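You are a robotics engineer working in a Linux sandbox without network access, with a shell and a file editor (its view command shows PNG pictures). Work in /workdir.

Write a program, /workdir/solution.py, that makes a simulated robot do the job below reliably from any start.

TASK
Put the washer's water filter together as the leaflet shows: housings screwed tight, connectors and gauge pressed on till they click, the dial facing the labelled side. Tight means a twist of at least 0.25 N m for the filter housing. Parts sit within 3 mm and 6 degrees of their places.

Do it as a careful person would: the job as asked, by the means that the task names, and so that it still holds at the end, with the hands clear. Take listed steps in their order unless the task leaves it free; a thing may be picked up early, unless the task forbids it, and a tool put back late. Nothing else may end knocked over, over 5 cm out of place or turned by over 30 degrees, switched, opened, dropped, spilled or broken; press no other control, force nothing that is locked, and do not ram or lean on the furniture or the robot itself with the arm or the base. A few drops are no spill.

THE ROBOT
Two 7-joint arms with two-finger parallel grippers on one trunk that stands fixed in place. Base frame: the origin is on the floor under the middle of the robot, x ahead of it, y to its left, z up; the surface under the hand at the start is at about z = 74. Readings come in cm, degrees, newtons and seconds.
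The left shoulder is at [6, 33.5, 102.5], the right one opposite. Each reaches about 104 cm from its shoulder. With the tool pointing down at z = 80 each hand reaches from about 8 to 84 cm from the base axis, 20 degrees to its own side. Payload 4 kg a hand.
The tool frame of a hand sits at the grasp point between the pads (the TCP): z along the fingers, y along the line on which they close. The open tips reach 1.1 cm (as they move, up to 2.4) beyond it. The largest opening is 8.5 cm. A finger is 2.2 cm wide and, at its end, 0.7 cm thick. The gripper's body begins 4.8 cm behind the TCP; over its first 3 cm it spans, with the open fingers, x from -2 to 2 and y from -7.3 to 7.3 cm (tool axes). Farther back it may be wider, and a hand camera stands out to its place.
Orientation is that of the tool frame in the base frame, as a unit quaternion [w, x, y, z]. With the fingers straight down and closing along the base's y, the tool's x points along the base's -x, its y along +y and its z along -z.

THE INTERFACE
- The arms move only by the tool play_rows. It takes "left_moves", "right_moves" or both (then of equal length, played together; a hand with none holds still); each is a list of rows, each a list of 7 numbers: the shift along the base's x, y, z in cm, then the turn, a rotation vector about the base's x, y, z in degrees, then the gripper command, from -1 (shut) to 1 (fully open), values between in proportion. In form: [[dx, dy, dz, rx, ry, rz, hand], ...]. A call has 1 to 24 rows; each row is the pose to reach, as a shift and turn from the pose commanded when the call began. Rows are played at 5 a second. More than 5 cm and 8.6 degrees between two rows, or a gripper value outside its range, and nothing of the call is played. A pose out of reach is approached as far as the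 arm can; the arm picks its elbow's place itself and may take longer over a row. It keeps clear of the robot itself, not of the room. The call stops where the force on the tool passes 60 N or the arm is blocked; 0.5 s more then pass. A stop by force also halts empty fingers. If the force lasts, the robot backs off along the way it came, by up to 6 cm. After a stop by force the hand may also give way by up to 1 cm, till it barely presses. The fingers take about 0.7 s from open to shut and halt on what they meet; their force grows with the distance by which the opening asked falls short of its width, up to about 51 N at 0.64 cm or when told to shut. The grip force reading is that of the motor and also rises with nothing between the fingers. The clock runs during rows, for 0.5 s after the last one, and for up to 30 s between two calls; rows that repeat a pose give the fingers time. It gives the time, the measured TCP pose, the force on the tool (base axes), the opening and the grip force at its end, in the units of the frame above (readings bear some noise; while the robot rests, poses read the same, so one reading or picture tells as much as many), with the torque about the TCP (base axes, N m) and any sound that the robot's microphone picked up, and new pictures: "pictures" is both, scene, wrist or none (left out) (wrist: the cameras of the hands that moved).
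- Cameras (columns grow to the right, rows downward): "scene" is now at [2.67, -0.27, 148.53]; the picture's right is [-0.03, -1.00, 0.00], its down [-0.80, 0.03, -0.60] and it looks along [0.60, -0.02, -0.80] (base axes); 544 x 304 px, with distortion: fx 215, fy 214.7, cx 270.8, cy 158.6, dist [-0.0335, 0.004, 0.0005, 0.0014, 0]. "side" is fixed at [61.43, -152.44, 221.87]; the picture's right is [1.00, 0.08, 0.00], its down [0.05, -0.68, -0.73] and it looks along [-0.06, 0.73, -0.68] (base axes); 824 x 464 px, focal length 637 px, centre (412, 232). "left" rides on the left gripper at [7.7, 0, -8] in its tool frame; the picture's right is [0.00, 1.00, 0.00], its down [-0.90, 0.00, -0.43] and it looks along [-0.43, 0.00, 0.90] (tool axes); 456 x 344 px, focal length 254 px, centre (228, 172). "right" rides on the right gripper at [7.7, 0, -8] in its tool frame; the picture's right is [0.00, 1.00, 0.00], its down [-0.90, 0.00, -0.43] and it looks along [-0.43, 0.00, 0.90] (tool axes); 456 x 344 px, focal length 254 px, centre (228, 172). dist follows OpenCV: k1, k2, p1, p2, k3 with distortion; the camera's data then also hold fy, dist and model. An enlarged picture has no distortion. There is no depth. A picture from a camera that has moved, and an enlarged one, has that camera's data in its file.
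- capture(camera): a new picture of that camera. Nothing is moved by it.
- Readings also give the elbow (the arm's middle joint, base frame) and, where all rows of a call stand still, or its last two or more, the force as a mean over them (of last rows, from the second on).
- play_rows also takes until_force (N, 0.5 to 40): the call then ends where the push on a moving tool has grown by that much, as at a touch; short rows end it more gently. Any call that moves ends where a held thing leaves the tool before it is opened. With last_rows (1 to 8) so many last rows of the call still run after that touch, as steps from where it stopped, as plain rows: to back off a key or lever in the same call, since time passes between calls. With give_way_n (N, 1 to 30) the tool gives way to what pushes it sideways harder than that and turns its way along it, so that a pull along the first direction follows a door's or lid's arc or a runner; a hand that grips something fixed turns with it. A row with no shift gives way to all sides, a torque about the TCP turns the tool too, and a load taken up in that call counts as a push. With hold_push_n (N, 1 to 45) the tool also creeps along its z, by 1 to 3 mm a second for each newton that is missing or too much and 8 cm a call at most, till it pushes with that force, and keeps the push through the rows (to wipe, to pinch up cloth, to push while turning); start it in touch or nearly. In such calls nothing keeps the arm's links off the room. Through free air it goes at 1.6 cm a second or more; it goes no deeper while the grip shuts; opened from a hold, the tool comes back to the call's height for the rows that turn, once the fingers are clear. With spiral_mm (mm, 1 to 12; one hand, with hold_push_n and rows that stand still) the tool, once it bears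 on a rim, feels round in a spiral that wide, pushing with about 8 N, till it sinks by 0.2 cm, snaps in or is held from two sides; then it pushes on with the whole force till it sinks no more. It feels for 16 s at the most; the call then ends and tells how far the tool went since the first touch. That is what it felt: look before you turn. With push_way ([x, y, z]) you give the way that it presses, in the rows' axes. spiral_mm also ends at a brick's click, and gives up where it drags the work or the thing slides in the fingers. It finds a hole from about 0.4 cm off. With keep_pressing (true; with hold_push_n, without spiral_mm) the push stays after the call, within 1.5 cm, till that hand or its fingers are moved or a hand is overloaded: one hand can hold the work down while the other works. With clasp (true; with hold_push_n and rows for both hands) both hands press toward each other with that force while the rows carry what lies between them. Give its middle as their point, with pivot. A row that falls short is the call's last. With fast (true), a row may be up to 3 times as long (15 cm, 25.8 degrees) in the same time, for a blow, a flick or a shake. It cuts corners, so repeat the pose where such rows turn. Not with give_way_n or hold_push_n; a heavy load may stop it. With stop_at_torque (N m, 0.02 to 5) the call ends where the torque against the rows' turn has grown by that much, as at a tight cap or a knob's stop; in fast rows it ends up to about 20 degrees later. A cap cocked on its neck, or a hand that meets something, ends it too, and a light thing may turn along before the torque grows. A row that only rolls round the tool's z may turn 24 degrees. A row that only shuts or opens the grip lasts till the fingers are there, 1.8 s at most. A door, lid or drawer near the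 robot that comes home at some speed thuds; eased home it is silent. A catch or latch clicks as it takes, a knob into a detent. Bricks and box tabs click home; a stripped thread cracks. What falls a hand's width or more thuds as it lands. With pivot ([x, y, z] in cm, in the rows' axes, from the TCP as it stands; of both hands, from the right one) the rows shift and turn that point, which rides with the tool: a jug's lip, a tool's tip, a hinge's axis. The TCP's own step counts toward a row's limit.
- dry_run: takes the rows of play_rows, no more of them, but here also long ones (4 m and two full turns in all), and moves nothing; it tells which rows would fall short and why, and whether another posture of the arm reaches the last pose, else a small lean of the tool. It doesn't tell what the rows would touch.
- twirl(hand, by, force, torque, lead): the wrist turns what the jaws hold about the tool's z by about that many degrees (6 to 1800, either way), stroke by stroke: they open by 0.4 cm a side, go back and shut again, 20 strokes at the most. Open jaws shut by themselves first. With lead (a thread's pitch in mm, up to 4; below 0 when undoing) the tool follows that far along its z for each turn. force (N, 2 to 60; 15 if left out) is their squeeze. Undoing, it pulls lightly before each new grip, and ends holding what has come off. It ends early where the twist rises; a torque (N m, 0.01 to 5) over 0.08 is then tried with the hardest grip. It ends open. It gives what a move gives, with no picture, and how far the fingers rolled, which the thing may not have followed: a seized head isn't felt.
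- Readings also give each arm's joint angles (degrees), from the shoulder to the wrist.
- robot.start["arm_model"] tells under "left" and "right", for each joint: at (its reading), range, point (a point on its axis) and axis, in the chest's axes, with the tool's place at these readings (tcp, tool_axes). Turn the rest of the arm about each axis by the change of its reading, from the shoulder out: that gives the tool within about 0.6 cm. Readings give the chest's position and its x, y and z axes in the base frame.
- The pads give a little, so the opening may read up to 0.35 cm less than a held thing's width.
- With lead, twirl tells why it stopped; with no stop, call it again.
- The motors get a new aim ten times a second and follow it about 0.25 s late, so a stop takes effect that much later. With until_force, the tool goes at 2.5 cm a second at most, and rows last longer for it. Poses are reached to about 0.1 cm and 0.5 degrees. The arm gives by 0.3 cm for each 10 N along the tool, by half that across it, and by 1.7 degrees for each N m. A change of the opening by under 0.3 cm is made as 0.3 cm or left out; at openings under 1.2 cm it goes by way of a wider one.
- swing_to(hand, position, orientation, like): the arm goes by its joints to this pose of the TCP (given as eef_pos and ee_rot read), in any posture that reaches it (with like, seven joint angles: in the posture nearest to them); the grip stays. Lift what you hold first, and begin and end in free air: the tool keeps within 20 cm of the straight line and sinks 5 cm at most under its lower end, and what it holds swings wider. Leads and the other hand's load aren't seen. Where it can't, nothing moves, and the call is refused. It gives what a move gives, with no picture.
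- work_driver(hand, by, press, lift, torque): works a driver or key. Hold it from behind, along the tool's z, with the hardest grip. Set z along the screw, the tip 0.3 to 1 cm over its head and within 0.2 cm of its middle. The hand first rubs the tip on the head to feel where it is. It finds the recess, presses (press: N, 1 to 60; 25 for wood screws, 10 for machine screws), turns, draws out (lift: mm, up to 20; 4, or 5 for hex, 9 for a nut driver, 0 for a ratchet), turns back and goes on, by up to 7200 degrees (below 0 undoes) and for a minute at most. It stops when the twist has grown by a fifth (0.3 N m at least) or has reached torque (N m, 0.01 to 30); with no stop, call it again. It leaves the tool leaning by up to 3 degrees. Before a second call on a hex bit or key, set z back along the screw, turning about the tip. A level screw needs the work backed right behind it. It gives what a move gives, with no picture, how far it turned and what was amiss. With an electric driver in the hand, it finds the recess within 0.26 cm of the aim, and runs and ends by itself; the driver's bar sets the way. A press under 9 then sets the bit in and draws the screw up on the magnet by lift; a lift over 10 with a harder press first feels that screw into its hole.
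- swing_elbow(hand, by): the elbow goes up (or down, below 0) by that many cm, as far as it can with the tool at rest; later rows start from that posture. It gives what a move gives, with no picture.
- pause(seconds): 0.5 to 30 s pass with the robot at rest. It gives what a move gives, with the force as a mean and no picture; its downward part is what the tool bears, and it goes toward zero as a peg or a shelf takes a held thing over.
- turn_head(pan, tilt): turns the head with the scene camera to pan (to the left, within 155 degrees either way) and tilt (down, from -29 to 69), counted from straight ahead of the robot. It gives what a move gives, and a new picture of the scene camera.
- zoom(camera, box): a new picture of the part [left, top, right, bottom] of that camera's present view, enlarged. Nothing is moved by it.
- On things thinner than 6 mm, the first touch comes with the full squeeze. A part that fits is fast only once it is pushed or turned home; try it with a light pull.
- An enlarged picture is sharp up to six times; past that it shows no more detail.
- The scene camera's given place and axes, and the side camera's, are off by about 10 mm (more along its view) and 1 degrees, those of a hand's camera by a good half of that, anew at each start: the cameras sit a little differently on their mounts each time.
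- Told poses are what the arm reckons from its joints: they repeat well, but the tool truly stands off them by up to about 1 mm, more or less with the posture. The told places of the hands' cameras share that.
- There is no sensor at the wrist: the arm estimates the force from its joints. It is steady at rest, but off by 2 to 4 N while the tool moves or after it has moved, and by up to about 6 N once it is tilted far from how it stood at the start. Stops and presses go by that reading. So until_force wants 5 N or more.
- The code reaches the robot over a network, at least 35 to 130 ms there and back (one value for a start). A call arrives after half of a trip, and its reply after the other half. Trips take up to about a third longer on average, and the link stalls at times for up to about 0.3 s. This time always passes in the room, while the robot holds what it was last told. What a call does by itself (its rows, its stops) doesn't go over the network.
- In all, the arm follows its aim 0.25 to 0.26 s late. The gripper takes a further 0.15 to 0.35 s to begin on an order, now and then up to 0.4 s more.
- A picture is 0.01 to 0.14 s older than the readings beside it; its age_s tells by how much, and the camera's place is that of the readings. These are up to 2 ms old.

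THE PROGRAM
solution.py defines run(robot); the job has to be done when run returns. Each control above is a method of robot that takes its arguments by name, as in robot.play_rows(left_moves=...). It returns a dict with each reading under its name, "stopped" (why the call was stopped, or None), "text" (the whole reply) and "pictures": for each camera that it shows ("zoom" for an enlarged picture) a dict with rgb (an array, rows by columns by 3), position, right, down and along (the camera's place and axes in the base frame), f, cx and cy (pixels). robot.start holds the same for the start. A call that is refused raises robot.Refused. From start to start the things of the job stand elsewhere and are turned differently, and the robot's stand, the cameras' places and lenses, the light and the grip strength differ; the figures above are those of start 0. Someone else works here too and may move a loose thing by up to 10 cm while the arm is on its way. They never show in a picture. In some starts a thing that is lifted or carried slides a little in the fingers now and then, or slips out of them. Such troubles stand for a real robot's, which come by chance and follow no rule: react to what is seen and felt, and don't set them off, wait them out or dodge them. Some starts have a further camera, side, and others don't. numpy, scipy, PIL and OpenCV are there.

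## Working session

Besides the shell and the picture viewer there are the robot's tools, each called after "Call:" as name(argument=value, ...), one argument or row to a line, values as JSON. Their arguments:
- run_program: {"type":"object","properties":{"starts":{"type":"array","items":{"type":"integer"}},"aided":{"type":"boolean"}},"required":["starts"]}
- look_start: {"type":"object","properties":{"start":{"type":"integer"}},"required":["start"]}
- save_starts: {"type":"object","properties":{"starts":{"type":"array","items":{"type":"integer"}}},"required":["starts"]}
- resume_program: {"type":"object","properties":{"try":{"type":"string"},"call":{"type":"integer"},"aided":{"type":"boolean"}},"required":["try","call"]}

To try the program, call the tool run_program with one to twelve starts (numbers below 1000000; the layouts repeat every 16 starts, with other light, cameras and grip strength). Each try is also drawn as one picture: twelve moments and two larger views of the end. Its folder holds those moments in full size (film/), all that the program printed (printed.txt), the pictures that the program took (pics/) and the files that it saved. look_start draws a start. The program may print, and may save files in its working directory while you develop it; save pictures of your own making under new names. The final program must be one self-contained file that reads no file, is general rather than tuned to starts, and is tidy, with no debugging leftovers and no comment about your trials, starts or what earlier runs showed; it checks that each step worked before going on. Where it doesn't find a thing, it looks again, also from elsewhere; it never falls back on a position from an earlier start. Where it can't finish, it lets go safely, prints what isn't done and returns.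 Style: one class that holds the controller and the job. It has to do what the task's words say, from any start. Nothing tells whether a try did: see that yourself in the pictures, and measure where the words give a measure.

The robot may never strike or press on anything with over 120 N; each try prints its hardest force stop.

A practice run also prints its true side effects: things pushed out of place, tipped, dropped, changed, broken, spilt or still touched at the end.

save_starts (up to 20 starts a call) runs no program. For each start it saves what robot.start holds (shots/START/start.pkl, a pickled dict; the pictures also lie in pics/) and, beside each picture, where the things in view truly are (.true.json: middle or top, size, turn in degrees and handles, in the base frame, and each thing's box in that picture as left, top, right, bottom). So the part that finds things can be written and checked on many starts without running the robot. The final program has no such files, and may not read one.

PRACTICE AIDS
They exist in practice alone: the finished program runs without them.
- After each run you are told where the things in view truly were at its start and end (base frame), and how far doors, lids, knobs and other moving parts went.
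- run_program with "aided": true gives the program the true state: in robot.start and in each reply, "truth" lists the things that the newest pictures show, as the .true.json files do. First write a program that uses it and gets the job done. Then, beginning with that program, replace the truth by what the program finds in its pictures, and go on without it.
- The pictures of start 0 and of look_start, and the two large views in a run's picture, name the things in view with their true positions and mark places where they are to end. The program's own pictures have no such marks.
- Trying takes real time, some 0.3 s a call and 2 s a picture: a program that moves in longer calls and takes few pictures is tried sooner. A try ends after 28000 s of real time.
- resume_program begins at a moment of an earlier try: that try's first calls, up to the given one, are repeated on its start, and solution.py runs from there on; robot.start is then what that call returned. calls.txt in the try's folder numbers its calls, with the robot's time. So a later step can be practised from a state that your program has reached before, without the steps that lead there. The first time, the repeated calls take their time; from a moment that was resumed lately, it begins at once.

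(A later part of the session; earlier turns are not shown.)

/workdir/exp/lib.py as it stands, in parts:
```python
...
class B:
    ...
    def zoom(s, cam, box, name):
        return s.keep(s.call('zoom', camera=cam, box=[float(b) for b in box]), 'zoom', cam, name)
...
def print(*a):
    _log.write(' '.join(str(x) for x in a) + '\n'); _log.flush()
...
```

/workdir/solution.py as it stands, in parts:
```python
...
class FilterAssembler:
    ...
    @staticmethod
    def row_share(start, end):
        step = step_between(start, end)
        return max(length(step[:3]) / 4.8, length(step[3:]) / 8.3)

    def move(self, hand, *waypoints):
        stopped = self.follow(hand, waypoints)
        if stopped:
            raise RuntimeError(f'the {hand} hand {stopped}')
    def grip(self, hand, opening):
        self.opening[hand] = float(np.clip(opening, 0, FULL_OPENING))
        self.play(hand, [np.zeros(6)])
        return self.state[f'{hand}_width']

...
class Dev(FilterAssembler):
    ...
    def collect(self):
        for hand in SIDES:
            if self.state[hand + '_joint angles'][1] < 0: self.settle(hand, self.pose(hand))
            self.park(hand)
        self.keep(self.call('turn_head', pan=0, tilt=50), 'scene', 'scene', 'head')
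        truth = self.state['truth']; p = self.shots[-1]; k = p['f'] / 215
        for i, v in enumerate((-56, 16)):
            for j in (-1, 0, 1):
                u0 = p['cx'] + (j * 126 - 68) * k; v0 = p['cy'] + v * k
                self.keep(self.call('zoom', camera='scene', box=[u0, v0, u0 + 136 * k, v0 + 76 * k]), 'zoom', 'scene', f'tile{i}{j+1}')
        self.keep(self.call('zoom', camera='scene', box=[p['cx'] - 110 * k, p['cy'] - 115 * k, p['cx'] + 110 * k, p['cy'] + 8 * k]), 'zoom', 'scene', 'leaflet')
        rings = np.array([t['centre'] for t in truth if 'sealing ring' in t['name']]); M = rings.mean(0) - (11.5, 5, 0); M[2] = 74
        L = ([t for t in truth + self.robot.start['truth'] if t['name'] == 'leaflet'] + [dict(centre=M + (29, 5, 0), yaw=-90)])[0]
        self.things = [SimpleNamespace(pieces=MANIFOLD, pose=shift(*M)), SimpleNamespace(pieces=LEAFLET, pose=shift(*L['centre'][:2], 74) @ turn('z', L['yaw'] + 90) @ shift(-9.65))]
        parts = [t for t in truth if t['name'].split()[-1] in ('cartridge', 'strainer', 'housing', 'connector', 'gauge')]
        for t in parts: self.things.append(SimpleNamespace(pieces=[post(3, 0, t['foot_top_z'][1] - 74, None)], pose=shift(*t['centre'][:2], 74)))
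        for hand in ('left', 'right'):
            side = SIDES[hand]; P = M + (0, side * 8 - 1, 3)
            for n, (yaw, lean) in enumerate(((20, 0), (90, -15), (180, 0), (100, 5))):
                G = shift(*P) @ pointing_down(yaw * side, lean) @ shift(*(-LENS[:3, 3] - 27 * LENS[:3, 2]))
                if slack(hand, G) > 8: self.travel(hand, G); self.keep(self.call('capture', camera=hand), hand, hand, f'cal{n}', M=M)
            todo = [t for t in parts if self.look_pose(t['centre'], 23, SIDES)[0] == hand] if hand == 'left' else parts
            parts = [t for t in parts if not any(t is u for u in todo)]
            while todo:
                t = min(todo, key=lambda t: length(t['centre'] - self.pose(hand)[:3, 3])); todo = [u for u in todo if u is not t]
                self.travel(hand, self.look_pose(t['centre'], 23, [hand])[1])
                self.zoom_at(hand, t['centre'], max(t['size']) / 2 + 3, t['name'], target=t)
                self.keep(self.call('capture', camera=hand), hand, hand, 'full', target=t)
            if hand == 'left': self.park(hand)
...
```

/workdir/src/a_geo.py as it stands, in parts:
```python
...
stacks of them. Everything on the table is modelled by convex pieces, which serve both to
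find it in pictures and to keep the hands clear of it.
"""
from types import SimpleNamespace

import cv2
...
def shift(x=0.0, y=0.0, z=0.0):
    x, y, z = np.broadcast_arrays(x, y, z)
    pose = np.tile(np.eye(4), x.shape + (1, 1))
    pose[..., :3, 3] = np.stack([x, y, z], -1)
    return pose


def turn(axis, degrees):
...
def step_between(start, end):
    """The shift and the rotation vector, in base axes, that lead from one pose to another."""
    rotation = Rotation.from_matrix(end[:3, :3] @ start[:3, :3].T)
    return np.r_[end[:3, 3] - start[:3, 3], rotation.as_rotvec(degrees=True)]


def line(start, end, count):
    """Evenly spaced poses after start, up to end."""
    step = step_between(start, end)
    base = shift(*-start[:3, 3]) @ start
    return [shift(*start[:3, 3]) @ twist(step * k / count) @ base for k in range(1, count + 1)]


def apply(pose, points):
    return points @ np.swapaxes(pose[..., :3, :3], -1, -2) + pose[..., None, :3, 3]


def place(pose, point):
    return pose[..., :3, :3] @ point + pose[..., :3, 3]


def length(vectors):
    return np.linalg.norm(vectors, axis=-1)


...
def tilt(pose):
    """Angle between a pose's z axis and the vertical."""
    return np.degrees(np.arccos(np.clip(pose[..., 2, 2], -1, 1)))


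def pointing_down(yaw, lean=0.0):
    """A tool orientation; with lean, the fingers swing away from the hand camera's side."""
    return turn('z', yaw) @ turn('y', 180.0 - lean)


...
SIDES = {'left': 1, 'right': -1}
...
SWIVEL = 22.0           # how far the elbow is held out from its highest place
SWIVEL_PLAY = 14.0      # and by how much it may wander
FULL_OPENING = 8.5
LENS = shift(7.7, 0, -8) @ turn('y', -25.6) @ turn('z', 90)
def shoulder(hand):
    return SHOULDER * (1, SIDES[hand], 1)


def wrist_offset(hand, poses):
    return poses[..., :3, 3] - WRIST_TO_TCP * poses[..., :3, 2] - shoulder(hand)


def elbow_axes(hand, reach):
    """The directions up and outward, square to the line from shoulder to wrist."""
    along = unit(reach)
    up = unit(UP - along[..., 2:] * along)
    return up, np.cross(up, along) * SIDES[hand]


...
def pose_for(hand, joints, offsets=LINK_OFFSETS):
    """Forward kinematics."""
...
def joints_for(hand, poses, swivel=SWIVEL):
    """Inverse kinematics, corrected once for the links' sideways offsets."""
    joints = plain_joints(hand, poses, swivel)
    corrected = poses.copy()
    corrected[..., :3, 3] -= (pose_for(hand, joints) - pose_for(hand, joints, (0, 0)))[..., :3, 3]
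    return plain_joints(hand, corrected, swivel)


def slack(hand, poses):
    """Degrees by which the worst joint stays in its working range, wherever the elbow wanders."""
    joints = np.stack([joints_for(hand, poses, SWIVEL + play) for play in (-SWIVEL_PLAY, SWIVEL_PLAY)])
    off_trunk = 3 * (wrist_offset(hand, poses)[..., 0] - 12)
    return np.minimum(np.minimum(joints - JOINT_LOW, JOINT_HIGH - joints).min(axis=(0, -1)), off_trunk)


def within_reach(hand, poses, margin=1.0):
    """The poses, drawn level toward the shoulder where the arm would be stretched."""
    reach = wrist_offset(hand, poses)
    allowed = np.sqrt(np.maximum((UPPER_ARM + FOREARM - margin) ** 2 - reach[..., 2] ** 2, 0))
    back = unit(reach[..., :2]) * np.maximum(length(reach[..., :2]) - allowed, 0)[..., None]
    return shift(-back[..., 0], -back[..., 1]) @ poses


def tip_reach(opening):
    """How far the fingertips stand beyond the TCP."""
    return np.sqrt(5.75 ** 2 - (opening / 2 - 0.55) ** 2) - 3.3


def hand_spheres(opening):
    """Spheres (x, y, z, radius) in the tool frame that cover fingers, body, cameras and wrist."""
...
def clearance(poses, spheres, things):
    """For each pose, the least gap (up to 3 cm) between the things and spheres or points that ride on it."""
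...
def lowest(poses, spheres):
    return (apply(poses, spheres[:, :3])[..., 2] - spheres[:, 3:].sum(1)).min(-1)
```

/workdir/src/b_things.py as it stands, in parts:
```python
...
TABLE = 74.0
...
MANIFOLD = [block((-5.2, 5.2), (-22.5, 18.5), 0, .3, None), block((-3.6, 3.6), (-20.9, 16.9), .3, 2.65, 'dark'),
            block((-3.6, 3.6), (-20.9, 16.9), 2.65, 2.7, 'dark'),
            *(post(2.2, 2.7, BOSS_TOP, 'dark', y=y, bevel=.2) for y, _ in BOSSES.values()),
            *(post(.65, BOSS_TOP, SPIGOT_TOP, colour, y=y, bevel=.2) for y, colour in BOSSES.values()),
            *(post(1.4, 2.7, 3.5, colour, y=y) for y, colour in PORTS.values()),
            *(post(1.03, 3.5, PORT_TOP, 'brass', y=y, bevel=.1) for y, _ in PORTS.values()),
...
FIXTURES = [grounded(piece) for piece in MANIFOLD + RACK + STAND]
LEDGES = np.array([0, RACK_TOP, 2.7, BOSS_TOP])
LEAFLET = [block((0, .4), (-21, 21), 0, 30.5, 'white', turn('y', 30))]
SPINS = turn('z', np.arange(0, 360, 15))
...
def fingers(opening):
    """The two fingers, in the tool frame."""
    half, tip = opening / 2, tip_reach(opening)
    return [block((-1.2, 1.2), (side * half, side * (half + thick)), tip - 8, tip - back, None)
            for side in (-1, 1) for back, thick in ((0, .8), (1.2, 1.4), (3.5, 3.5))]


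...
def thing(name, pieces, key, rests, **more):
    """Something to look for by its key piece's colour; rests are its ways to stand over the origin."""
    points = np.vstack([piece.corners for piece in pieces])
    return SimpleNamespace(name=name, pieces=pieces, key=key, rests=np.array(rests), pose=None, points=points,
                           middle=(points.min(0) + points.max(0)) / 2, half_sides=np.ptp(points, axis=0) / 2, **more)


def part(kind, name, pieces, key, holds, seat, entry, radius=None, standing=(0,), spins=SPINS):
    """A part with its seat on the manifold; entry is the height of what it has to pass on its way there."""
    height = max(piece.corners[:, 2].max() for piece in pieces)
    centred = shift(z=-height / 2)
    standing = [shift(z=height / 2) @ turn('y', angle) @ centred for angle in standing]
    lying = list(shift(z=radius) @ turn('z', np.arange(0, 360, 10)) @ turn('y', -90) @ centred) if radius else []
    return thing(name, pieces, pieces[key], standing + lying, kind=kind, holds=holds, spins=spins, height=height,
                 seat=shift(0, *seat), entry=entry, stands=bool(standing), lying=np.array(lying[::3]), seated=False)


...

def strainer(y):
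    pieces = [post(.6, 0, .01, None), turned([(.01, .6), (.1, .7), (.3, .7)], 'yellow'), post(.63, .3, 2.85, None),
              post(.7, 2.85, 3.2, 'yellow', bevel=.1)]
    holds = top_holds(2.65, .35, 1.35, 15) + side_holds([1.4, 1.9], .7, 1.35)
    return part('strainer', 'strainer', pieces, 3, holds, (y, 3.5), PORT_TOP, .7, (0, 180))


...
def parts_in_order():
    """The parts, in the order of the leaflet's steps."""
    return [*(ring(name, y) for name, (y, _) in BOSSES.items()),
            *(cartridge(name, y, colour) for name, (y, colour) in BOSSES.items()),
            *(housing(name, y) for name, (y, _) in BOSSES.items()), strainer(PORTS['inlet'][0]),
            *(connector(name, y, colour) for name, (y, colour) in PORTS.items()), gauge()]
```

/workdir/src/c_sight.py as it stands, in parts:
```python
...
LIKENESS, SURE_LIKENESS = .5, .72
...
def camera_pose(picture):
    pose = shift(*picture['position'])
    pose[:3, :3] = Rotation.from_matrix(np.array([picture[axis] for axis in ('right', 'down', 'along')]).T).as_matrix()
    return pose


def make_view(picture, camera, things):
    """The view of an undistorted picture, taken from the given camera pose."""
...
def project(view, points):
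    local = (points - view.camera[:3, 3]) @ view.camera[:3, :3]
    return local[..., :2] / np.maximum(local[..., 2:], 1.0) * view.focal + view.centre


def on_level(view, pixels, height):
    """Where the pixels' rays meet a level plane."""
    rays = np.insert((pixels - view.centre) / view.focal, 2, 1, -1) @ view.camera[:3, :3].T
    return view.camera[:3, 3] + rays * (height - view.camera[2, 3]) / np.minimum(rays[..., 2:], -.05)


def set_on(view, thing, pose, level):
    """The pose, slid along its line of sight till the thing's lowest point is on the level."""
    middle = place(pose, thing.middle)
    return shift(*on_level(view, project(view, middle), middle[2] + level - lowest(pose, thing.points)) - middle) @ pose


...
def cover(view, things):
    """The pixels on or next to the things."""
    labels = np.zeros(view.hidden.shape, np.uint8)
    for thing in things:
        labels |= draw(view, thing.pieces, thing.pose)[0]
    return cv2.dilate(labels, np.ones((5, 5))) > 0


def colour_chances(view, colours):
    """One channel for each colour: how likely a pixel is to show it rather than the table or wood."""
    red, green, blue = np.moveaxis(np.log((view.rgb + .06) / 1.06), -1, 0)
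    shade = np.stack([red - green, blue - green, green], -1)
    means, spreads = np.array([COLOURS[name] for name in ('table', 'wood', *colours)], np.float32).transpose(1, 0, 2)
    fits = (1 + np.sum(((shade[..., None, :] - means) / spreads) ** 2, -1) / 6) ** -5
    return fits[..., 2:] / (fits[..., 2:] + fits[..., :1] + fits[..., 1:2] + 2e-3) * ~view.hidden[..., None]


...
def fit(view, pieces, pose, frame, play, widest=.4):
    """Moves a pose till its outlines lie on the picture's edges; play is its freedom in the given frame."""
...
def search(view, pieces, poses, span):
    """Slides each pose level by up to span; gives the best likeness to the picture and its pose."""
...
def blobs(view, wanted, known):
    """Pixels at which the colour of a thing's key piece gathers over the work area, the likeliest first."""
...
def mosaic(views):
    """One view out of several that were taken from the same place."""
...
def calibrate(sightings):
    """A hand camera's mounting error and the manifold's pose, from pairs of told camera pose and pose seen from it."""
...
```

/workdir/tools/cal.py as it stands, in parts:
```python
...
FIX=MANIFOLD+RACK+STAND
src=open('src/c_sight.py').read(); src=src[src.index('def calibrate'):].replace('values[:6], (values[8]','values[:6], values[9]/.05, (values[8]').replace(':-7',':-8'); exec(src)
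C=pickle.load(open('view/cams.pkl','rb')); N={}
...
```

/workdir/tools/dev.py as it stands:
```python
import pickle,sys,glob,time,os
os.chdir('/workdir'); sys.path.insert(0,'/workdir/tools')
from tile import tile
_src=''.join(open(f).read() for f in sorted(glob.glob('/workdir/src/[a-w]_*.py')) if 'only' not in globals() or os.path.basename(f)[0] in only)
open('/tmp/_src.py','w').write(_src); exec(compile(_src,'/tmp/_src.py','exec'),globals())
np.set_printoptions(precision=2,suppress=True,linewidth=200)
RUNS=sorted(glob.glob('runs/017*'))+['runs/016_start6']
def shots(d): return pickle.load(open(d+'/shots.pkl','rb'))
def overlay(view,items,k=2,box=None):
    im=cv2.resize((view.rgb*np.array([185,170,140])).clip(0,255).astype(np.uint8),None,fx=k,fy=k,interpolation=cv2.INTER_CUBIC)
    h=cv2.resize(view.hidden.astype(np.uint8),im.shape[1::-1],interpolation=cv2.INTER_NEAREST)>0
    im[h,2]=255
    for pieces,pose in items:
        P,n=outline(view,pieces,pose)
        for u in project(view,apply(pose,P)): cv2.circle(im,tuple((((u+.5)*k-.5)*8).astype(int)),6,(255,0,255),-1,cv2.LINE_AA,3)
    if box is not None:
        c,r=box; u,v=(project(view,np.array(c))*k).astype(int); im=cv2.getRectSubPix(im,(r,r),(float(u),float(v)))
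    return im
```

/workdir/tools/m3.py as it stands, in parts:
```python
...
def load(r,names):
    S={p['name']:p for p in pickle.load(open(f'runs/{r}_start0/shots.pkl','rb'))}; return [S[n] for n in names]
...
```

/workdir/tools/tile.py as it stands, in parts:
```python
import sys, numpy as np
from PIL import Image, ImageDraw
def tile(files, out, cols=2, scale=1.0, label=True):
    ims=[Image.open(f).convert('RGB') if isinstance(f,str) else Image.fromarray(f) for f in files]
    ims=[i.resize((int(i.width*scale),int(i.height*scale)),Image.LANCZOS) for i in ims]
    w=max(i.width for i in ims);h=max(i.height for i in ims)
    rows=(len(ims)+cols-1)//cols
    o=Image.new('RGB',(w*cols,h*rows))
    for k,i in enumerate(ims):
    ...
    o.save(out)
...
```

```bash
cd /workdir
cat > src/d_motion.py <<'E'


# -------------------------------------------------------------------------------------- job

GAP = .45               # between each open finger and the part
STANDOFF = 8.0          # from where a hand looks at what it is about to take
TOUCH = 8.0             # N
PRESS = 45.0            # N
TIGHT = .5              # N m, twice the least that counts as tight
PITCH = .25             # cm for each turn of a housing
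REGRASP = 15.0          # the effort that setting a part down on the way is worth


class FilterAssembler:
    """Drives the robot and does the job. A step that goes wrong raises RuntimeError."""

    def __init__(self, robot):
        self.robot = robot
        self.state = dict(robot.start)
        self.opening = {hand: FULL_OPENING for hand in SIDES}
        self.mount_error = {camera: np.eye(4) for camera in (*SIDES, 'head')}
        self.table = TABLE
        self.manifold = thing('manifold', FIXTURES, MANIFOLD[2], turn('z', np.arange(-12, 13, 3)))
        self.leaflet = thing('leaflet', LEAFLET, LEAFLET[0], turn('z', np.arange(-24, 25, 3)))
        self.parts = parts_in_order()
        self.load = None
        self.clicked = False

    def known(self, but=None):
        return [thing for thing in (self.manifold, self.leaflet, *self.parts)
                if thing.pose is not None and thing is not but]

    # ------------------------------------------------------------------------------ moving

    def call(self, control, **arguments):
        try:
            reply = getattr(self.robot, control)(**arguments)
        except self.robot.Refused as refusal:
            raise RuntimeError(f'{control} was refused: {refusal}') from refusal
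        self.state.update(reply)
        self.clicked |= re.search(r'heard:.*(snap|click)', reply['text']) is not None
        if self.load and self.state[f'{self.load.hand}_width'] < self.load.width * .6:
            part, self.load = self.load.part, None
            raise RuntimeError(f'the {part.name} slipped out of the fingers')
        return reply

    def pose(self, hand):
        w, x, y, z = self.state[f'{hand}_ee_rot']
        pose = shift(*self.state[f'{hand}_eef_pos'])
        pose[:3, :3] = Rotation.from_quat([x, y, z, w]).as_matrix()
        return pose

    def joints(self, hand):
        return np.array(self.state[f'{hand}_joint angles'])

    def play(self, hand, steps, **options):
        """Plays rows of shifts and turns with the present opening; returns why they stopped."""
        command = 2 * self.opening[hand] / FULL_OPENING - 1
        rows = [[*map(float, step), float(command)] for step in steps]
        return self.call('play_rows', **{f'{hand}_moves': rows}, pictures='none', **options)['stopped']

    def move(self, hand, *waypoints):
        """Runs through the waypoints as fast as rows may."""
        rows, last, before = [], self.pose(hand), self.pose(hand)
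        for waypoint in waypoints:
            for pose in line(before, waypoint, 1 + int(8 * row_share(before, waypoint))):
                if row_share(last, pose) > 1:
                    rows.append(before)
                    last = before
                before = pose
        rows.append(before)
        while rows:
            start = self.pose(hand)
            rows[:1] = line(start, rows[0], 1 + int(row_share(start, rows[0]) / 1.02))
            count = next((k for k, row in enumerate(rows[:24]) if length(step_between(start, row)[3:]) > 165), 24)
            stopped = self.play(hand, [step_between(start, row) for row in rows[:count]])
            if stopped:
                raise RuntimeError(stopped)
            del rows[:count]

    def feel(self, hand, goal, stride=.5):
        """Goes straight toward the goal till it touches twice at one place; gives the distance left."""
        left = np.inf
        for _ in range(5):
            step = step_between(self.pose(hand), goal)
            count = int(np.clip(max(length(step[:3]) / stride, length(step[3:]) / 4), 1, 23)) + 1
            stopped = self.play(hand, np.linspace(0, 1, count + 1)[1:, None] * step, until_force=TOUCH)
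            before, left = left, length(goal[:3, 3] - self.pose(hand)[:3, 3])
            if not stopped or left < .4 or left > before - .2:
                break
        return left

    def push_down(self, hand, force):
        """Presses the load down, feeling round for its hole."""
        self.play(hand, np.zeros((4, 6)), hold_push_n=force, spiral_mm=4, push_way=[0, 0, -1])

    def grip(self, hand, opening):
        self.opening[hand] = float(np.clip(opening, 0, FULL_OPENING))
        self.play(hand, [np.zeros(6)])
        return self.state[f'{hand}_width']

    def settle(self, hand, goal):
        """Swings the arm into the planned posture if it fell short or its elbow has wandered."""
        up, out = elbow_axes(hand, wrist_offset(hand, self.pose(hand)))
        elbow = self.state[f'{hand}_elbow'] - shoulder(hand)
        swivel = np.degrees(np.arctan2(elbow @ out, elbow @ up))
        miss = step_between(self.pose(hand), goal)
        if (abs(swivel - SWIVEL) > SWIVEL_PLAY + 4 or self.joints(hand)[[1, 5]].min() < 0
                or length(miss[:3]) > .5 or length(miss[3:]) > 2):
            x, y, z, w = Rotation.from_matrix(goal[:3, :3]).as_quat()
            self.call('swing_to', hand=hand, position=goal[:3, 3].tolist(), orientation=[w, x, y, z],
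                      like=joints_for(hand, goal).tolist())

    def route(self, hand, goal, spheres):
        """The lowest way to the goal that passes over everything, found by blending the joints."""
        start, things = self.pose(hand), self.known()
        if row_share(start, goal) < 1:
            return [goal]
        middle = pose_for(hand, np.linspace(*joints_for(hand, np.stack([start, goal])), 30))
        at_ends = np.repeat(np.minimum(clearance(np.stack([start, goal]), spheres, things), 1.5), 8)
        best = None
        for level in self.table + np.arange(9.5, 34, 2):
            high = within_reach(hand, shift(z=np.maximum(level - lowest(middle, spheres), 0)) @ middle)
            ramps = np.array(line(start, high[0], 8) + line(goal, high[-1], 8))
            room = min(clearance(high, spheres, things).min() - 2.2,
                       (clearance(ramps, spheres, things) - at_ends + .3).min())
            if best is None or room > best[0] + .1:
                best = room, high
            if room >= 0:
                break
        if best[0] < -1.7:
            raise RuntimeError(f'the {hand} hand has no free way')
        return [*best[1], goal]

    def travel(self, hand, goal, opening=None):
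        """Takes the hand through free air to the goal, setting the opening on the way."""
        for other in SIDES.keys() - {hand}:
            if self.pose(other)[1, 3] * SIDES[other] < 55 and goal[1, 3] * SIDES[hand] < 58:
                self.park(other)
        spheres = hand_spheres(self.state[f'{hand}_width'])
        if opening is not None:
            self.opening[hand] = min(opening, FULL_OPENING)
            spheres = np.vstack([spheres, hand_spheres(self.opening[hand])])
        if self.load and self.load.hand == hand:
            points = apply(np.linalg.inv(self.load.pose), self.load.part.points[::6])
            spheres = np.vstack([spheres, np.insert(points, 3, 0, -1)])
        self.move(hand, *self.route(hand, goal, spheres))
        self.settle(hand, goal)

    def park(self, hand):
        goal = shift(36, 60 * SIDES[hand], 104) @ pointing_down(100 * SIDES[hand])
        if row_share(self.pose(hand), goal) > .5:
            self.travel(hand, goal)
E
cat > src/e_look.py <<'E'

    # ----------------------------------------------------------------------------- looking

    def look(self, hand):
        """A view of the hand's camera, with the fingers masked."""
        picture = self.call('capture', camera=hand)['pictures'][hand]
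        own = [SimpleNamespace(pieces=fingers(self.state[f'{hand}_width']), pose=self.pose(hand))]
        carried = [SimpleNamespace(pieces=self.load.part.pieces, pose=self.load_pose())] if self.load else []
        view = make_view(picture, camera_pose(picture) @ self.mount_error[hand], own + carried + self.known())
        view.hidden = cover(view, own)
        return view

    def look_from(self, hand, point, yaw, lean, distance):
        """A view of the point; the yaw is mirrored for the right hand."""
        camera_at = -LENS[:3, 3] - distance * LENS[:3, 2]
        goal = shift(*point) @ pointing_down(yaw * SIDES[hand], lean) @ shift(*camera_at)
        self.travel(hand, within_reach(hand, goal, 4), FULL_OPENING)
        self.call('pause', seconds=.5)
        return self.look(hand)

    def overview(self):
        """A sharp view of the whole table and one that takes in the leaflet, by the head camera."""
        for hand in SIDES:
            self.park(hand)
        whole = self.call('turn_head', pan=0, tilt=50)['pictures']['scene']
        boxes = [(left, top, left + .63, top + .355) for top in (-.26, .075) for left in (-.9, -.315, .27)]
        views = []
        for box in (*boxes, (-.7, -.55, .7, .24)):
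            box = np.reshape(box, (2, 2)) * whole['f'] + (whole['cx'], whole['cy'])
            box = box.clip(0, whole['rgb'].shape[1::-1]).ravel().tolist()
            picture = self.call('zoom', camera='scene', box=box)['pictures']['zoom']
            views.append(make_view(picture, camera_pose(picture) @ self.mount_error['head'], self.known()))
        return mosaic(views[:-1]), views[-1]

    def find(self, view, wanted, expected=None, least=LIKENESS):
        """The likeliest pose of a resting thing in the view, or None."""
        leads = [(pixel, self.table) for pixel in blobs(view, wanted, self.known())]
        if expected is not None:
            leads.insert(0, (project(view, place(expected, wanted.key.middle)), lowest(expected, wanted.points)))
        keys, best = place(wanted.rests, wanted.key.middle), (least, None)
        for pixel, level in leads:
            for span in (wanted.key.size / 2 + 1, wanted.key.size / 4 + .5):
                poses = shift(*(on_level(view, pixel, level + keys[:, 2:]) - keys).T) @ wanted.rests
                likeness, pose = search(view, wanted.pieces, poses, span)
                pixel = project(view, place(pose, wanted.key.middle))
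            if likeness > least * .7:
                best = max(best, self.refine(view, wanted, pose), key=lambda found: found[0])
            if best[0] > SURE_LIKENESS:
                break
        return best[1]

    def refine(self, view, wanted, pose):
        """Sets a roughly known pose on the table or on the fixture under it; gives its likeness and exact pose."""
        fixtures = [] if self.manifold.pose is None else [self.manifold]
        for level in self.table + LEDGES:
            flat = set_on(view, wanted, pose, level)
            frame = shift(*place(flat, wanted.middle))
            flat = fit(view, wanted.pieces, flat, frame, (1, 1, .02, .2, .2, 10), max(.4, wanted.key.size / 12))
            gap = clearance(flat, wanted.points, fixtures)
            if gap > -.24:
                break
        best = search(view, wanted.pieces, [flat], 0)[0], flat
        if gap < .8:
            askew = fit(view, wanted.pieces, flat, frame, (1, 1, .4, 15, 15, 15))
            if lowest(askew, wanted.points) < self.table + .4:
                askew = set_on(view, wanted, askew, self.table)
            likeness = search(view, wanted.pieces, [askew], 0)[0]
            if likeness > best[0] + .03:
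                best = likeness, askew
        return best

    def spot_parts(self, view):
        """Looks for the parts whose places are unknown; the plainly seen ones then mask what they hide."""
        posts = SimpleNamespace(pieces=MANIFOLD[6:], pose=self.manifold.pose)
        view = masked(view, [posts, *(part for part in self.parts if part.pose is not None)])
        for least in (SURE_LIKENESS, LIKENESS):
            for part in self.parts:
                if part.pose is None:
                    part.pose = self.find(view, part, least=least)
                    view = view if part.pose is None else masked(view, [part])
        for kind in ('ring', 'housing'):
            alike = [part for part in self.parts if part.kind == kind and not part.seated]
            poses = sorted((part.pose for part in alike), key=lambda pose: np.inf if pose is None else -pose[1, 3])
            for part, pose in zip(alike, poses):
                part.pose = pose

    def take_stock(self, table_view, leaflet_view):
        """Finds the leaflet and every loose part anew."""
        for loose in (self.leaflet, *(part for part in self.parts if not part.seated)):
            loose.pose = None
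        self.leaflet.pose = self.find(leaflet_view, self.leaflet)
        self.spot_parts(table_view)

    def search_for(self, part):
        """Looks for a lost part with the head, then with the hands all over the table."""
        self.take_stock(*self.overview())
        for hand, side in SIDES.items():
            for x, y, yaw in ((45, 8, 170), (62, 10, 170), (76, 8, 60), (78, 34, 20), (60, 40, 100), (42, 36, 170)):
                if part.pose is None:
                    self.spot_parts(self.look_from(hand, (x, y * side, self.table), yaw, 0, 38))
        if part.pose is None:
            raise RuntimeError(f'the {part.name} is not to be seen')

    def sight_manifold(self, view, pose):
        """The manifold's pose as this camera would have it, from one that is right within a few mm."""
        frame = shift(*on_level(view, view.centre, self.table + 3))
        pose = fit(view, MANIFOLD[2:], pose, frame, (1, 1, 1, .5, .05, .5), .7)
        return fit(view, FIXTURES, pose, frame, np.ones(6), .35)

    def calibrate_hand(self, hand):
        """Finds how the hand's camera really sits, from views of the manifold; gives the manifold's pose."""
        views, sightings, manifold = [], {}, self.manifold.pose
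        for y, yaw, lean in ((13, 178, 0), (-3, 100, -20), (9, 20, 0)):
            self.mount_error[hand] = np.eye(4)
            views.append(self.look_from(hand, place(manifold, (0, y * SIDES[hand] - 2, 3)), yaw, lean, 27))
        error, told = np.eye(4), [view.camera for view in views]
        for k in 2 * list(range(len(views))):
            views[k].camera = told[k] @ error
            if k not in sightings:
                heights = np.zeros(1) if sightings else np.arange(-2.5, 2.6, .5)
                manifold = search(views[k], MANIFOLD, shift(z=heights) @ manifold, 3.5)[1]
            sightings[k] = told[k], told[k] @ np.linalg.inv(views[k].camera) @ self.sight_manifold(views[k], manifold)
            error, manifold, misfit = calibrate(list(sightings.values()))
        if misfit > .25:
            raise RuntimeError(f'the views of the {hand} camera do not agree')
        self.mount_error[hand] = error
        return manifold

    def survey(self):
        """Finds the manifold, sets all cameras right by it, and takes stock of the table."""
        for hand in SIDES:
            self.settle(hand, self.pose(hand))
        self.manifold.pose = None
        views = self.overview()
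        rough = self.find(views[0], self.manifold)
        if rough is None:
            raise RuntimeError('the manifold is not to be seen')
        self.manifold.pose = rough
        self.take_stock(*views)
        self.manifold.pose = line(*(self.calibrate_hand(hand) for hand in ('right', 'left')), 2)[0]
        self.table = self.manifold.pose[2, 3]
        correction = self.manifold.pose @ np.linalg.inv(self.sight_manifold(views[0], rough))
        self.mount_error['head'] = (self.mount_error['head'] @ np.linalg.inv(views[0].camera)
                                    @ correction @ views[0].camera)
        for view in views:
            view.camera = correction @ view.camera
        self.take_stock(*views)

    def locate(self, hand, part):
        """Measures a resting part anew from close by; its pose becomes None if it has gone."""
        view = self.look(hand)
        expected, part.pose = part.pose, None
        others = [other for other in self.parts if other.pose is not None]
        part.pose = self.find(masked(view, in_front_of(view, others, place(expected, part.middle))), part, expected)
        if (part.kind == 'strainer' and part.pose is not None and 45 < tilt(part.pose) < 135
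                and part.pose[:3, 2] @ expected[:3, 2] < -.7):
            part.pose = part.pose @ shift(z=part.height) @ turn('x', 180)

    def load_pose(self):
        return self.pose(self.load.hand) @ np.linalg.inv(self.load.pose)

    def measure_load(self):
        """Sees how the load sits in the fingers, where it may have slid; gives the view."""
        view, tool, part = self.look(self.load.hand), self.pose(self.load.hand), self.load.part
        slides = shift(z=np.array([0, -.4, -.8]))[:, None] @ tool @ turn('y', np.array([0, -7, 7, -15, 15]))
        guesses = slides.reshape(-1, 4, 4) @ np.linalg.inv(self.load.pose)
        fits = [fit(view, part.pieces, guess, tool, (.25, .05, .25, .5, 6, .5), .3)
                for guess in (guesses[0], search(view, part.pieces, guesses, .6)[1])]
        likenesses = [search(view, part.pieces, [pose], 0)[0] for pose in fits]
        self.load.pose = np.linalg.inv(fits[int(likenesses[1] > likenesses[0] + .05)]) @ tool
        return view

    def seat_seen(self, view, part):
        """The part's seat as it shows in a hand's view, which spares the arm's own small errors."""
        carried = SimpleNamespace(pieces=part.pieces, pose=self.load_pose())
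        view = masked(view, [carried, *(other for other in self.parts if other.pose is not None)])
        seat = self.manifold.pose @ part.seat
        return fit(view, MANIFOLD[2:], self.manifold.pose, seat, (.1, .1, .01, .01, .01, .01), .25) @ part.seat

    def inspect(self, hand, part, rise=0.0):
        """Tells whether the part shows in its seat, or that much above it."""
        part.pose, view, seat = None, self.look(hand), self.manifold.pose @ shift(z=rise) @ part.seat
        view = masked(view, in_front_of(view, [other for other in self.parts if other.pose is not None], seat[:3, 3]))
        guesses = (shift(z=np.array([0, .5, 1]))[:, None] @ seat @ SPINS[:12 if part.kind == 'gauge' else 1])
        pose = search(view, part.pieces, guesses.reshape(-1, 4, 4), .2)[1]
        part.pose = fit(view, part.pieces, pose, shift(*pose[:3, 3]), (.1, .1, .6, 3, 3, 10), .3)
        return (search(view, part.pieces, [part.pose], 0)[0] > LIKENESS * .8
                and length(part.pose[:3, 3] - seat[:3, 3]) < .3 and tilt(part.pose) < 6)
E
cat > src/f_plan.py <<'E'

    # ---------------------------------------------------------------------------- planning

    def effort(self, hand, part, hold, poses):
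        """How awkward a hold is at each of the part's poses; infinite where the hand can't do it."""
        tools = poses @ hold.pose
        efforts = np.full(tools.shape[:-2], np.inf)
        able = lowest(tools, hand_spheres(hold.width)) > self.table + .02
        if able.any():
            tools = tools[able]
            way = np.stack([tools, tools @ shift(z=-2), tools @ shift(z=-5), shift(z=3) @ tools, standoff(hand, tools)])
            spare = slack(hand, way[[0, 2, 3, 4]]).min(0)
            room = np.full(len(tools), -1.0)
            room[spare > 0] = clearance(way[:, spare > 0], hand_spheres(hold.width + 2 * GAP), self.known(part)).min(0)
            awkward = (np.maximum(25 - spare, 0) ** 2 / 40 + 14 * np.maximum(1 - room, 0) ** 2
                       + (180 - tilt(tools)) / 15)
            efforts[able] = np.where(room > .02, awkward, np.inf)
        return efforts

    def efforts(self, part, poses, spins):
        """The effort of the best spin, for each pose, hand and hold."""
        table = [[self.effort(hand, part, hold, poses[:, None] @ spins).min(1) for hold in part.holds] for hand in SIDES]
        return np.moveaxis(table, 2, 0)

    def best_spin(self, hand, part, hold, poses):
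        """The one of the part's poses that suits the hold and the arm's present posture best."""
        way = np.abs(joints_for(hand, poses @ hold.pose) - self.joints(hand)).max(1)
        efforts = self.effort(hand, part, hold, poses) + way / 60
        if np.isinf(efforts.min()):
            raise RuntimeError(f'the {hand} hand has no room with the {part.name}')
        return poses[efforts.argmin()]

    def free_places(self, part):
        """Places on the bare table, those near the part's seat first."""
        x, y = np.meshgrid(np.arange(40, 66, 5), np.arange(-42, 43, 7))
        places = shift(x.ravel(), y.ravel(), self.table)
        ball = np.array([[0, 0, 1, part.half_sides.max() + 1]])
        places = places[clearance(places, ball, self.known(part)) > 2]
        return places[np.argsort(length(places[:, :3, 3] - place(self.manifold.pose, part.seat[:3, 3])))]

    def seat_for_planning(self, part):
        return self.manifold.pose @ shift(z=part.entry - part.seat[2, 3] if part.kind == 'ring' else 0) @ part.seat

    def plan(self, part):
        """The hand and hold for the part's next move, and where to set it down if it can't go straight to its seat."""
        here = self.efforts(part, part.pose[None], part.spins)[0]
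        onward = self.efforts(part, self.seat_for_planning(part)[None], SPINS)
        onward[:, :, [not hold.final for hold in part.holds]] = np.inf
        goals, places = [None], self.free_places(part)
        stages = [(places[:12], SPINS)] * part.stands + [((places[:8:2, None] @ part.lying).reshape(-1, 4, 4), part.spins)]
        for count, (poses, spins) in enumerate(stages, 1):
            if (here + onward).min() < count * (REGRASP + 10) + 10 or not len(poses):
                break
            there = self.efforts(part, poses, spins)
            rest = (there + onward.min(0)).min(axis=(1, 2)) + REGRASP + np.linspace(0, 3, len(poses))
            onward, goals = np.concatenate([onward, there + rest[:, None, None]]), goals + list(poses)
        totals = here + onward
        if np.isinf(totals.min()):
            raise RuntimeError(f'no hand can take the {part.name} where it is')
        goal, hand, hold = np.unravel_index(totals.argmin(), totals.shape)
        return list(SIDES)[hand], part.holds[hold], goals[goal]
E
python - <<'E'
s=open('src/a_geo.py').read()
s=s.replace("from types import SimpleNamespace\n","import re\nfrom types import SimpleNamespace\n")
s=s.replace('''def apply(pose, points):''','''def row_share(start, end):
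    """How many of the longest rows it takes from one pose to another."""
    step = step_between(start, end)
    return max(length(step[:3]) / 4.8, length(step[3:]) / 8.3)


def apply(pose, points):''')
s=s.replace('''def tip_reach(opening):''','''def standoff(hand, grasps):
    """From where a hand looks at what it is about to take."""
    return within_reach(hand, grasps @ shift(z=-8), 1.5)


def tip_reach(opening):''')
open('src/a_geo.py','w').write(s)
s=open('src/d_motion.py').read()
s=s.replace("STANDOFF = 8.0          # from where a hand looks at what it is about to take\n","")
open('src/d_motion.py','w').write(s)
s=open('src/c_sight.py').read()
s=s.replace('''def colour_chances(''','''def masked(view, things):
    return SimpleNamespace(**{**vars(view), 'hidden': view.hidden | cover(view, things)})


def in_front_of(view, things, point):
    """The things that are not plainly farther from the camera than the point, seen from above."""
    away = length((point - view.camera[:3, 3])[:2])
    return [thing for thing in things
            if not 1 < length((place(thing.pose, thing.middle) - point)[:2])
            or length((place(thing.pose, thing.middle) - view.camera[:3, 3])[:2]) < away + 2]


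def colour_chances(''')
open('src/c_sight.py','w').write(s)
s=open('src/b_things.py').read()
s=s.replace("lying=np.array(lying[::3])","lying=np.reshape(lying[::3], (-1, 4, 4))")
open('src/b_things.py','w').write(s)
E
cat > /tmp/p.py <<'E'
only='abcdef'
exec(open('/workdir/tools/dev.py').read())
F=pickle.load(open('view/found.pkl','rb'))
for d in RUNS[int(sys.argv[1])::int(sys.argv[2])]:
    A=FilterAssembler(SimpleNamespace(start={}))
    for t,p in zip((A.manifold,A.leaflet,*A.parts),F[d]): t.pose=p
    for kind in ('ring', 'housing'):
        alike = [part for part in A.parts if part.kind == kind]
        for part, pose in zip(alike, sorted((part.pose for part in alike), key=lambda pose: -pose[1, 3])): part.pose = pose
    print(d,A.manifold.pose[:2,3])
    for p in A.parts:
        t0=time.time(); txt=f'  {p.name[-18:]:18} {place(p.pose,p.middle)[:2].round()}'
        try:
            for k in range(4):
                hand,hold,goal=A.plan(p)
                e1=A.effort(hand,p,hold,p.pose@p.spins).min(); G=A.seat_for_planning(p) if goal is None else goal
                e2=A.effort(hand,p,hold,G@SPINS).min()
                txt+=f' | {hand[0]} lean{hold.lean} {e1:.0f}+{e2:.0f} '+('seat' if goal is None else f'{"up" if tilt(goal)<5 else "lie"}{goal[:2,3].round()}')
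                if goal is None: break
                p.pose=goal
        except RuntimeError as e: txt+=' FAIL '+str(e)
        p.pose=A.manifold.pose@p.seat; p.seated=True
        if p.kind not in ('ring','cartridge') or 'FAIL' in txt or txt.count('|')>1 or e1+e2>32 : print(txt,f'{time.time()-t0:.1f}s')
E
(python /tmp/p.py 0 2 > /tmp/p0.txt 2>&1 &  python /tmp/p.py 1 2 > /tmp/p1.txt 2>&1; wait); cat /tmp/p0.txt /tmp/p1.txt
```

```text
runs/017_start16 [56. -3.]
  the sediment stage [58. 25.] | r lean45 3+3 up[40. 21.] | r lean0 0+0 seat 1.9s
  f the carbon stage [73. 33.] | l lean45 3+3 up[45. 21.] | r lean0 0+0 seat 1.8s
  of the resin stage [40.  7.] | l lean45 3+3 up[ 60. -35.] | r lean0 0+0 seat 1.7s
  strainer           [ 49. -31.] | r lean0 0+2 seat 0.7s
  inlet connector    [ 77. -41.] | r lean45 4+3 up[40. 14.] | r lean0 0+0 seat 1.6s
  outlet connector   [ 34. -26.] | l lean105 1+1 lie[ 45. -25.] | r lean45 3+3 up[ 55. -35.] | r lean0 0+0 seat 3.2s
  gauge              [41. -5.] | r lean45 16+3 seat 0.3s
Traceback (most recent call last):
  File "/tmp/p.py", line 5, in <module>
    A=FilterAssembler(SimpleNamespace(start={}))
  File "/tmp/_src.py", line 685, in __init__
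    self.parts = parts_in_order()
                 ~~~~~~~~~~~~~~^^
  File "/tmp/_src.py", line 372, in parts_in_order
    return [*(ring(name, y) for name, (y, _) in BOSSES.items()),
           ^^^^^^^^^^^^^^^^^^^^^^^^^^^^^^^^^^^^^^^^^^^^^^^^^^^^^
  File "/tmp/_src.py", line 372, in <genexpr>
    return [*(ring(name, y) for name, (y, _) in BOSSES.items()),
              ~~~~^^^^^^^^^
  File "/tmp/_src.py", line 332, in ring
    holds = [hold(0, 0, depth, .77, True, shift(0, 2.36, .25) @ turn('x', -roll) @ facing)
             ~~~~^^^^^^^^^^^^^^^^^^^^^^^^^^^^^^^^^^^^^^^^^^^^^^^^^^^^^^^^^^^^^^^^^^^^^^^^^
TypeError: 'types.SimpleNamespace' object is not callable
runs/017_start17 [56.  7.]
  the sediment stage [69. 48.] | l lean45 3+3 up[40.  7.] | l lean0 0+0 seat 1.9s
  f the carbon stage [47. 41.] | l lean60 2+4 up[55. 35.] | l lean0 0+0 seat 1.8s
  of the resin stage [40. 24.] | l lean45 3+3 up[40.  0.] | l lean0 0+0 seat 1.9s
  strainer           [ 61. -38.] | r lean15 1+4 seat 0.6s
  inlet connector    [ 82. -13.] | l lean45 3+3 up[45. 28.] | l lean0 0+0 seat 1.6s
  outlet connector   [ 53. -31.] | r lean45 3+3 up[40. -7.] | l lean0 0+0 seat 1.7s
  gauge              [ 36. -16.] | r lean60 2+4 seat 0.3s
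Traceback (most recent call last):
  File "/tmp/p.py", line 5, in <module>
    A=FilterAssembler(SimpleNamespace(start={}))
  File "/tmp/_src.py", line 685, in __init__
    self.parts = parts_in_order()
                 ~~~~~~~~~~~~~~^^
  File "/tmp/_src.py", line 372, in parts_in_order
    return [*(ring(name, y) for name, (y, _) in BOSSES.items()),
           ^^^^^^^^^^^^^^^^^^^^^^^^^^^^^^^^^^^^^^^^^^^^^^^^^^^^^
  File "/tmp/_src.py", line 372, in <genexpr>
    return [*(ring(name, y) for name, (y, _) in BOSSES.items()),
              ~~~~^^^^^^^^^
  File "/tmp/_src.py", line 332, in ring
    holds = [hold(0, 0, depth, .77, True, shift(0, 2.36, .25) @ turn('x', -roll) @ facing)
             ~~~~^^^^^^^^^^^^^^^^^^^^^^^^^^^^^^^^^^^^^^^^^^^^^^^^^^^^^^^^^^^^^^^^^^^^^^^^^
TypeError: 'types.SimpleNamespace' object is not callable
```

```bash
cd /workdir; python - <<'E'
import re
s=open('src/b_things.py').read()
s=re.sub(r'(?<![\w_.])hold\(','make_hold(',s); s=re.sub(r'(?<![\w_.])part\(','make_part(',s); s=re.sub(r'(?<![\w_.])thing\(','make_thing(',s)
open('src/b_things.py','w').write(s)
s=open('src/d_motion.py').read()
s=re.sub(r'(?<![\w_.])thing\(','make_thing(',s)
open('src/d_motion.py','w').write(s)
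s=open('src/f_plan.py').read()
s=s.replace('''            awkward = (np.maximum(25 - spare, 0) ** 2 / 40 + 14 * np.maximum(1 - room, 0) ** 2
                       + (180 - tilt(tools)) / 15)''','''            across = np.maximum(-25 - wrist_offset(hand, tools)[:, 1] * SIDES[hand], 0)
            awkward = (np.maximum(25 - spare, 0) ** 2 / 40 + 14 * np.maximum(1 - room, 0) ** 2
                       + (180 - tilt(tools)) / 15 + across / 5)''')
s=s.replace('''            rest = (there + onward.min(0)).min(axis=(1, 2)) + REGRASP + np.linspace(0, 3, len(poses))''','''            detour = length(poses[:, :3, 3] - part.pose[:3, 3]) + length(poses[:, :3, 3] - seat[:3, 3])
            rest = (there + onward.min(0)).min(axis=(1, 2)) + REGRASP + detour / 25''')
s=s.replace('''        onward = self.efforts(part, self.seat_for_planning(part)[None], SPINS)''','''        seat = self.seat_for_planning(part)
        onward = self.efforts(part, seat[None], SPINS)''')
open('src/f_plan.py','w').write(s)
E
sed -i 's/if p.kind not in .*/if "FAIL" in txt or txt.count("|")>{"ring":1,"cartridge":1,"strainer":1,"gauge":1}.get(p.kind,2) or worst>9: print(txt,f"{time.time()-t0:.1f}s")/; s/t0=time.time(); txt/worst=0; t0=time.time(); txt/; s/if goal is None: break/worst=max(worst,e1-12*(p.kind=="ring"),e2)\n                if goal is None: break/' /tmp/p.py
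(python /tmp/p.py 0 2 > /tmp/p0.txt 2>&1 &  python /tmp/p.py 1 2 > /tmp/p1.txt 2>&1; wait); cat /tmp/p0.txt /tmp/p1.txt
```

```text
runs/017_start16 [56. -3.]
  outlet connector   [ 34. -26.] | r lean105 1+1 lie[ 45. -25.] | r lean45 3+3 up[ 50. -35.] | r lean0 0+0 seat 3.2s
  gauge              [41. -5.] | r lean45 16+3 seat 0.3s
runs/017_start18 [61. -8.]
  strainer           [ 68. -16.] | r lean90 9+3 lie[43.  7.] | l lean60 2+4 up[50.  7.] | l lean0 0+3 seat 7.7s
  inlet connector    [ 60. -36.] | r lean90 0+3 lie[44.  4.] | l lean45 3+3 up[45.  7.] | l lean0 0+0 seat 3.9s
  outlet connector   [ 80. -18.] | r lean120 6+2 lie[ 60. -39.] | r lean45 3+3 up[ 60. -42.] | r lean0 0+0 seat 3.4s
runs/017_start20 [61.  2.]
  strainer           [ 76. -10.] | l lean75 4+1 lie[49. 13.] | l lean45 3+3 up[50. 14.] | l lean0 0+2 seat 8.2s
  outlet connector   [ 91. -32.] FAIL no hand can take the outlet connector where it is 2.1s
  gauge              [ 75. -16.] | r lean105 1+1 lie[ 60. -25.] | r lean45 3+3 seat 1.5s
runs/017_start24 [61.  2.]
  inlet connector    [ 82. -31.] FAIL no hand can take the inlet connector where it is 2.0s
runs/017_start26 [61.  2.]
  inlet connector    [ 79. -29.] | r lean105 1+5 lie[42. 12.] | l lean60 2+4 up[60. 28.] | l lean0 0+0 seat 3.3s
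  outlet connector   [ 86. -35.] | r lean105 3+1 lie[ 60. -25.] | r lean45 3+3 up[ 60. -28.] | r lean0 0+0 seat 3.5s
  gauge              [ 83. -21.] | r lean120 2+2 lie[ 58. -25.] | r lean60 2+4 seat 1.2s
runs/017_start29 [61.  2.]
  gauge              [ 65. -24.] | r lean105 3+1 lie[ 60. -25.] | r lean45 3+3 seat 1.2s
runs/016_start6 [56.  2.]
  inlet connector    [ 77. -35.] | r lean105 1+6 lie[38. 18.] | l lean45 3+3 up[50. 28.] | l lean0 0+0 seat 3.5s
runs/017_start17 [56.  7.]
runs/017_start19 [56.  2.]
  inlet connector    [ 71. -16.] | r lean75 7+5 lie[38. 24.] | l lean60 2+4 up[60. 28.] | l lean0 0+0 seat 3.5s
  outlet connector   [ 53. -27.] | r lean90 0+0 lie[ 55. -25.] | r lean45 3+3 up[ 55. -28.] | r lean0 0+0 seat 3.8s
  gauge              [75.  6.] | l lean60 12+16 seat 0.4s
runs/017_start23 [56.  7.]
  f the carbon stage [74. 32.] | l lean90 1+9 up[60. 35.] | l lean0 0+0 seat 1.8s
runs/017_start25 [61. -8.]
  strainer           [ 86. -50.] | r lean30 2+2 up[50.  7.] | l lean0 0+3 seat 3.5s
  outlet connector   [ 56. -49.] | r lean60 17+4 up[ 60. -42.] | r lean0 0+0 seat 1.7s
  gauge              [ 45. -17.] | l lean60 5+23 seat 0.4s
runs/017_start28 [56. -3.]
  f the carbon stage [76. 30.] | l lean90 10+7 up[65. 28.] | l lean0 0+2 seat 2.2s
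  outlet connector   [ 43. -23.] | l lean60 11+8 up[ 40. -21.] | r lean0 1+0 seat 1.9s
  gauge              [ 67. -42.] | r lean60 11+4 seat 0.4s
runs/017_start31 [61. -8.]
  strainer           [ 54. -11.] | r lean60 3+4 up[45. 21.] | l lean0 0+3 seat 2.7s
```

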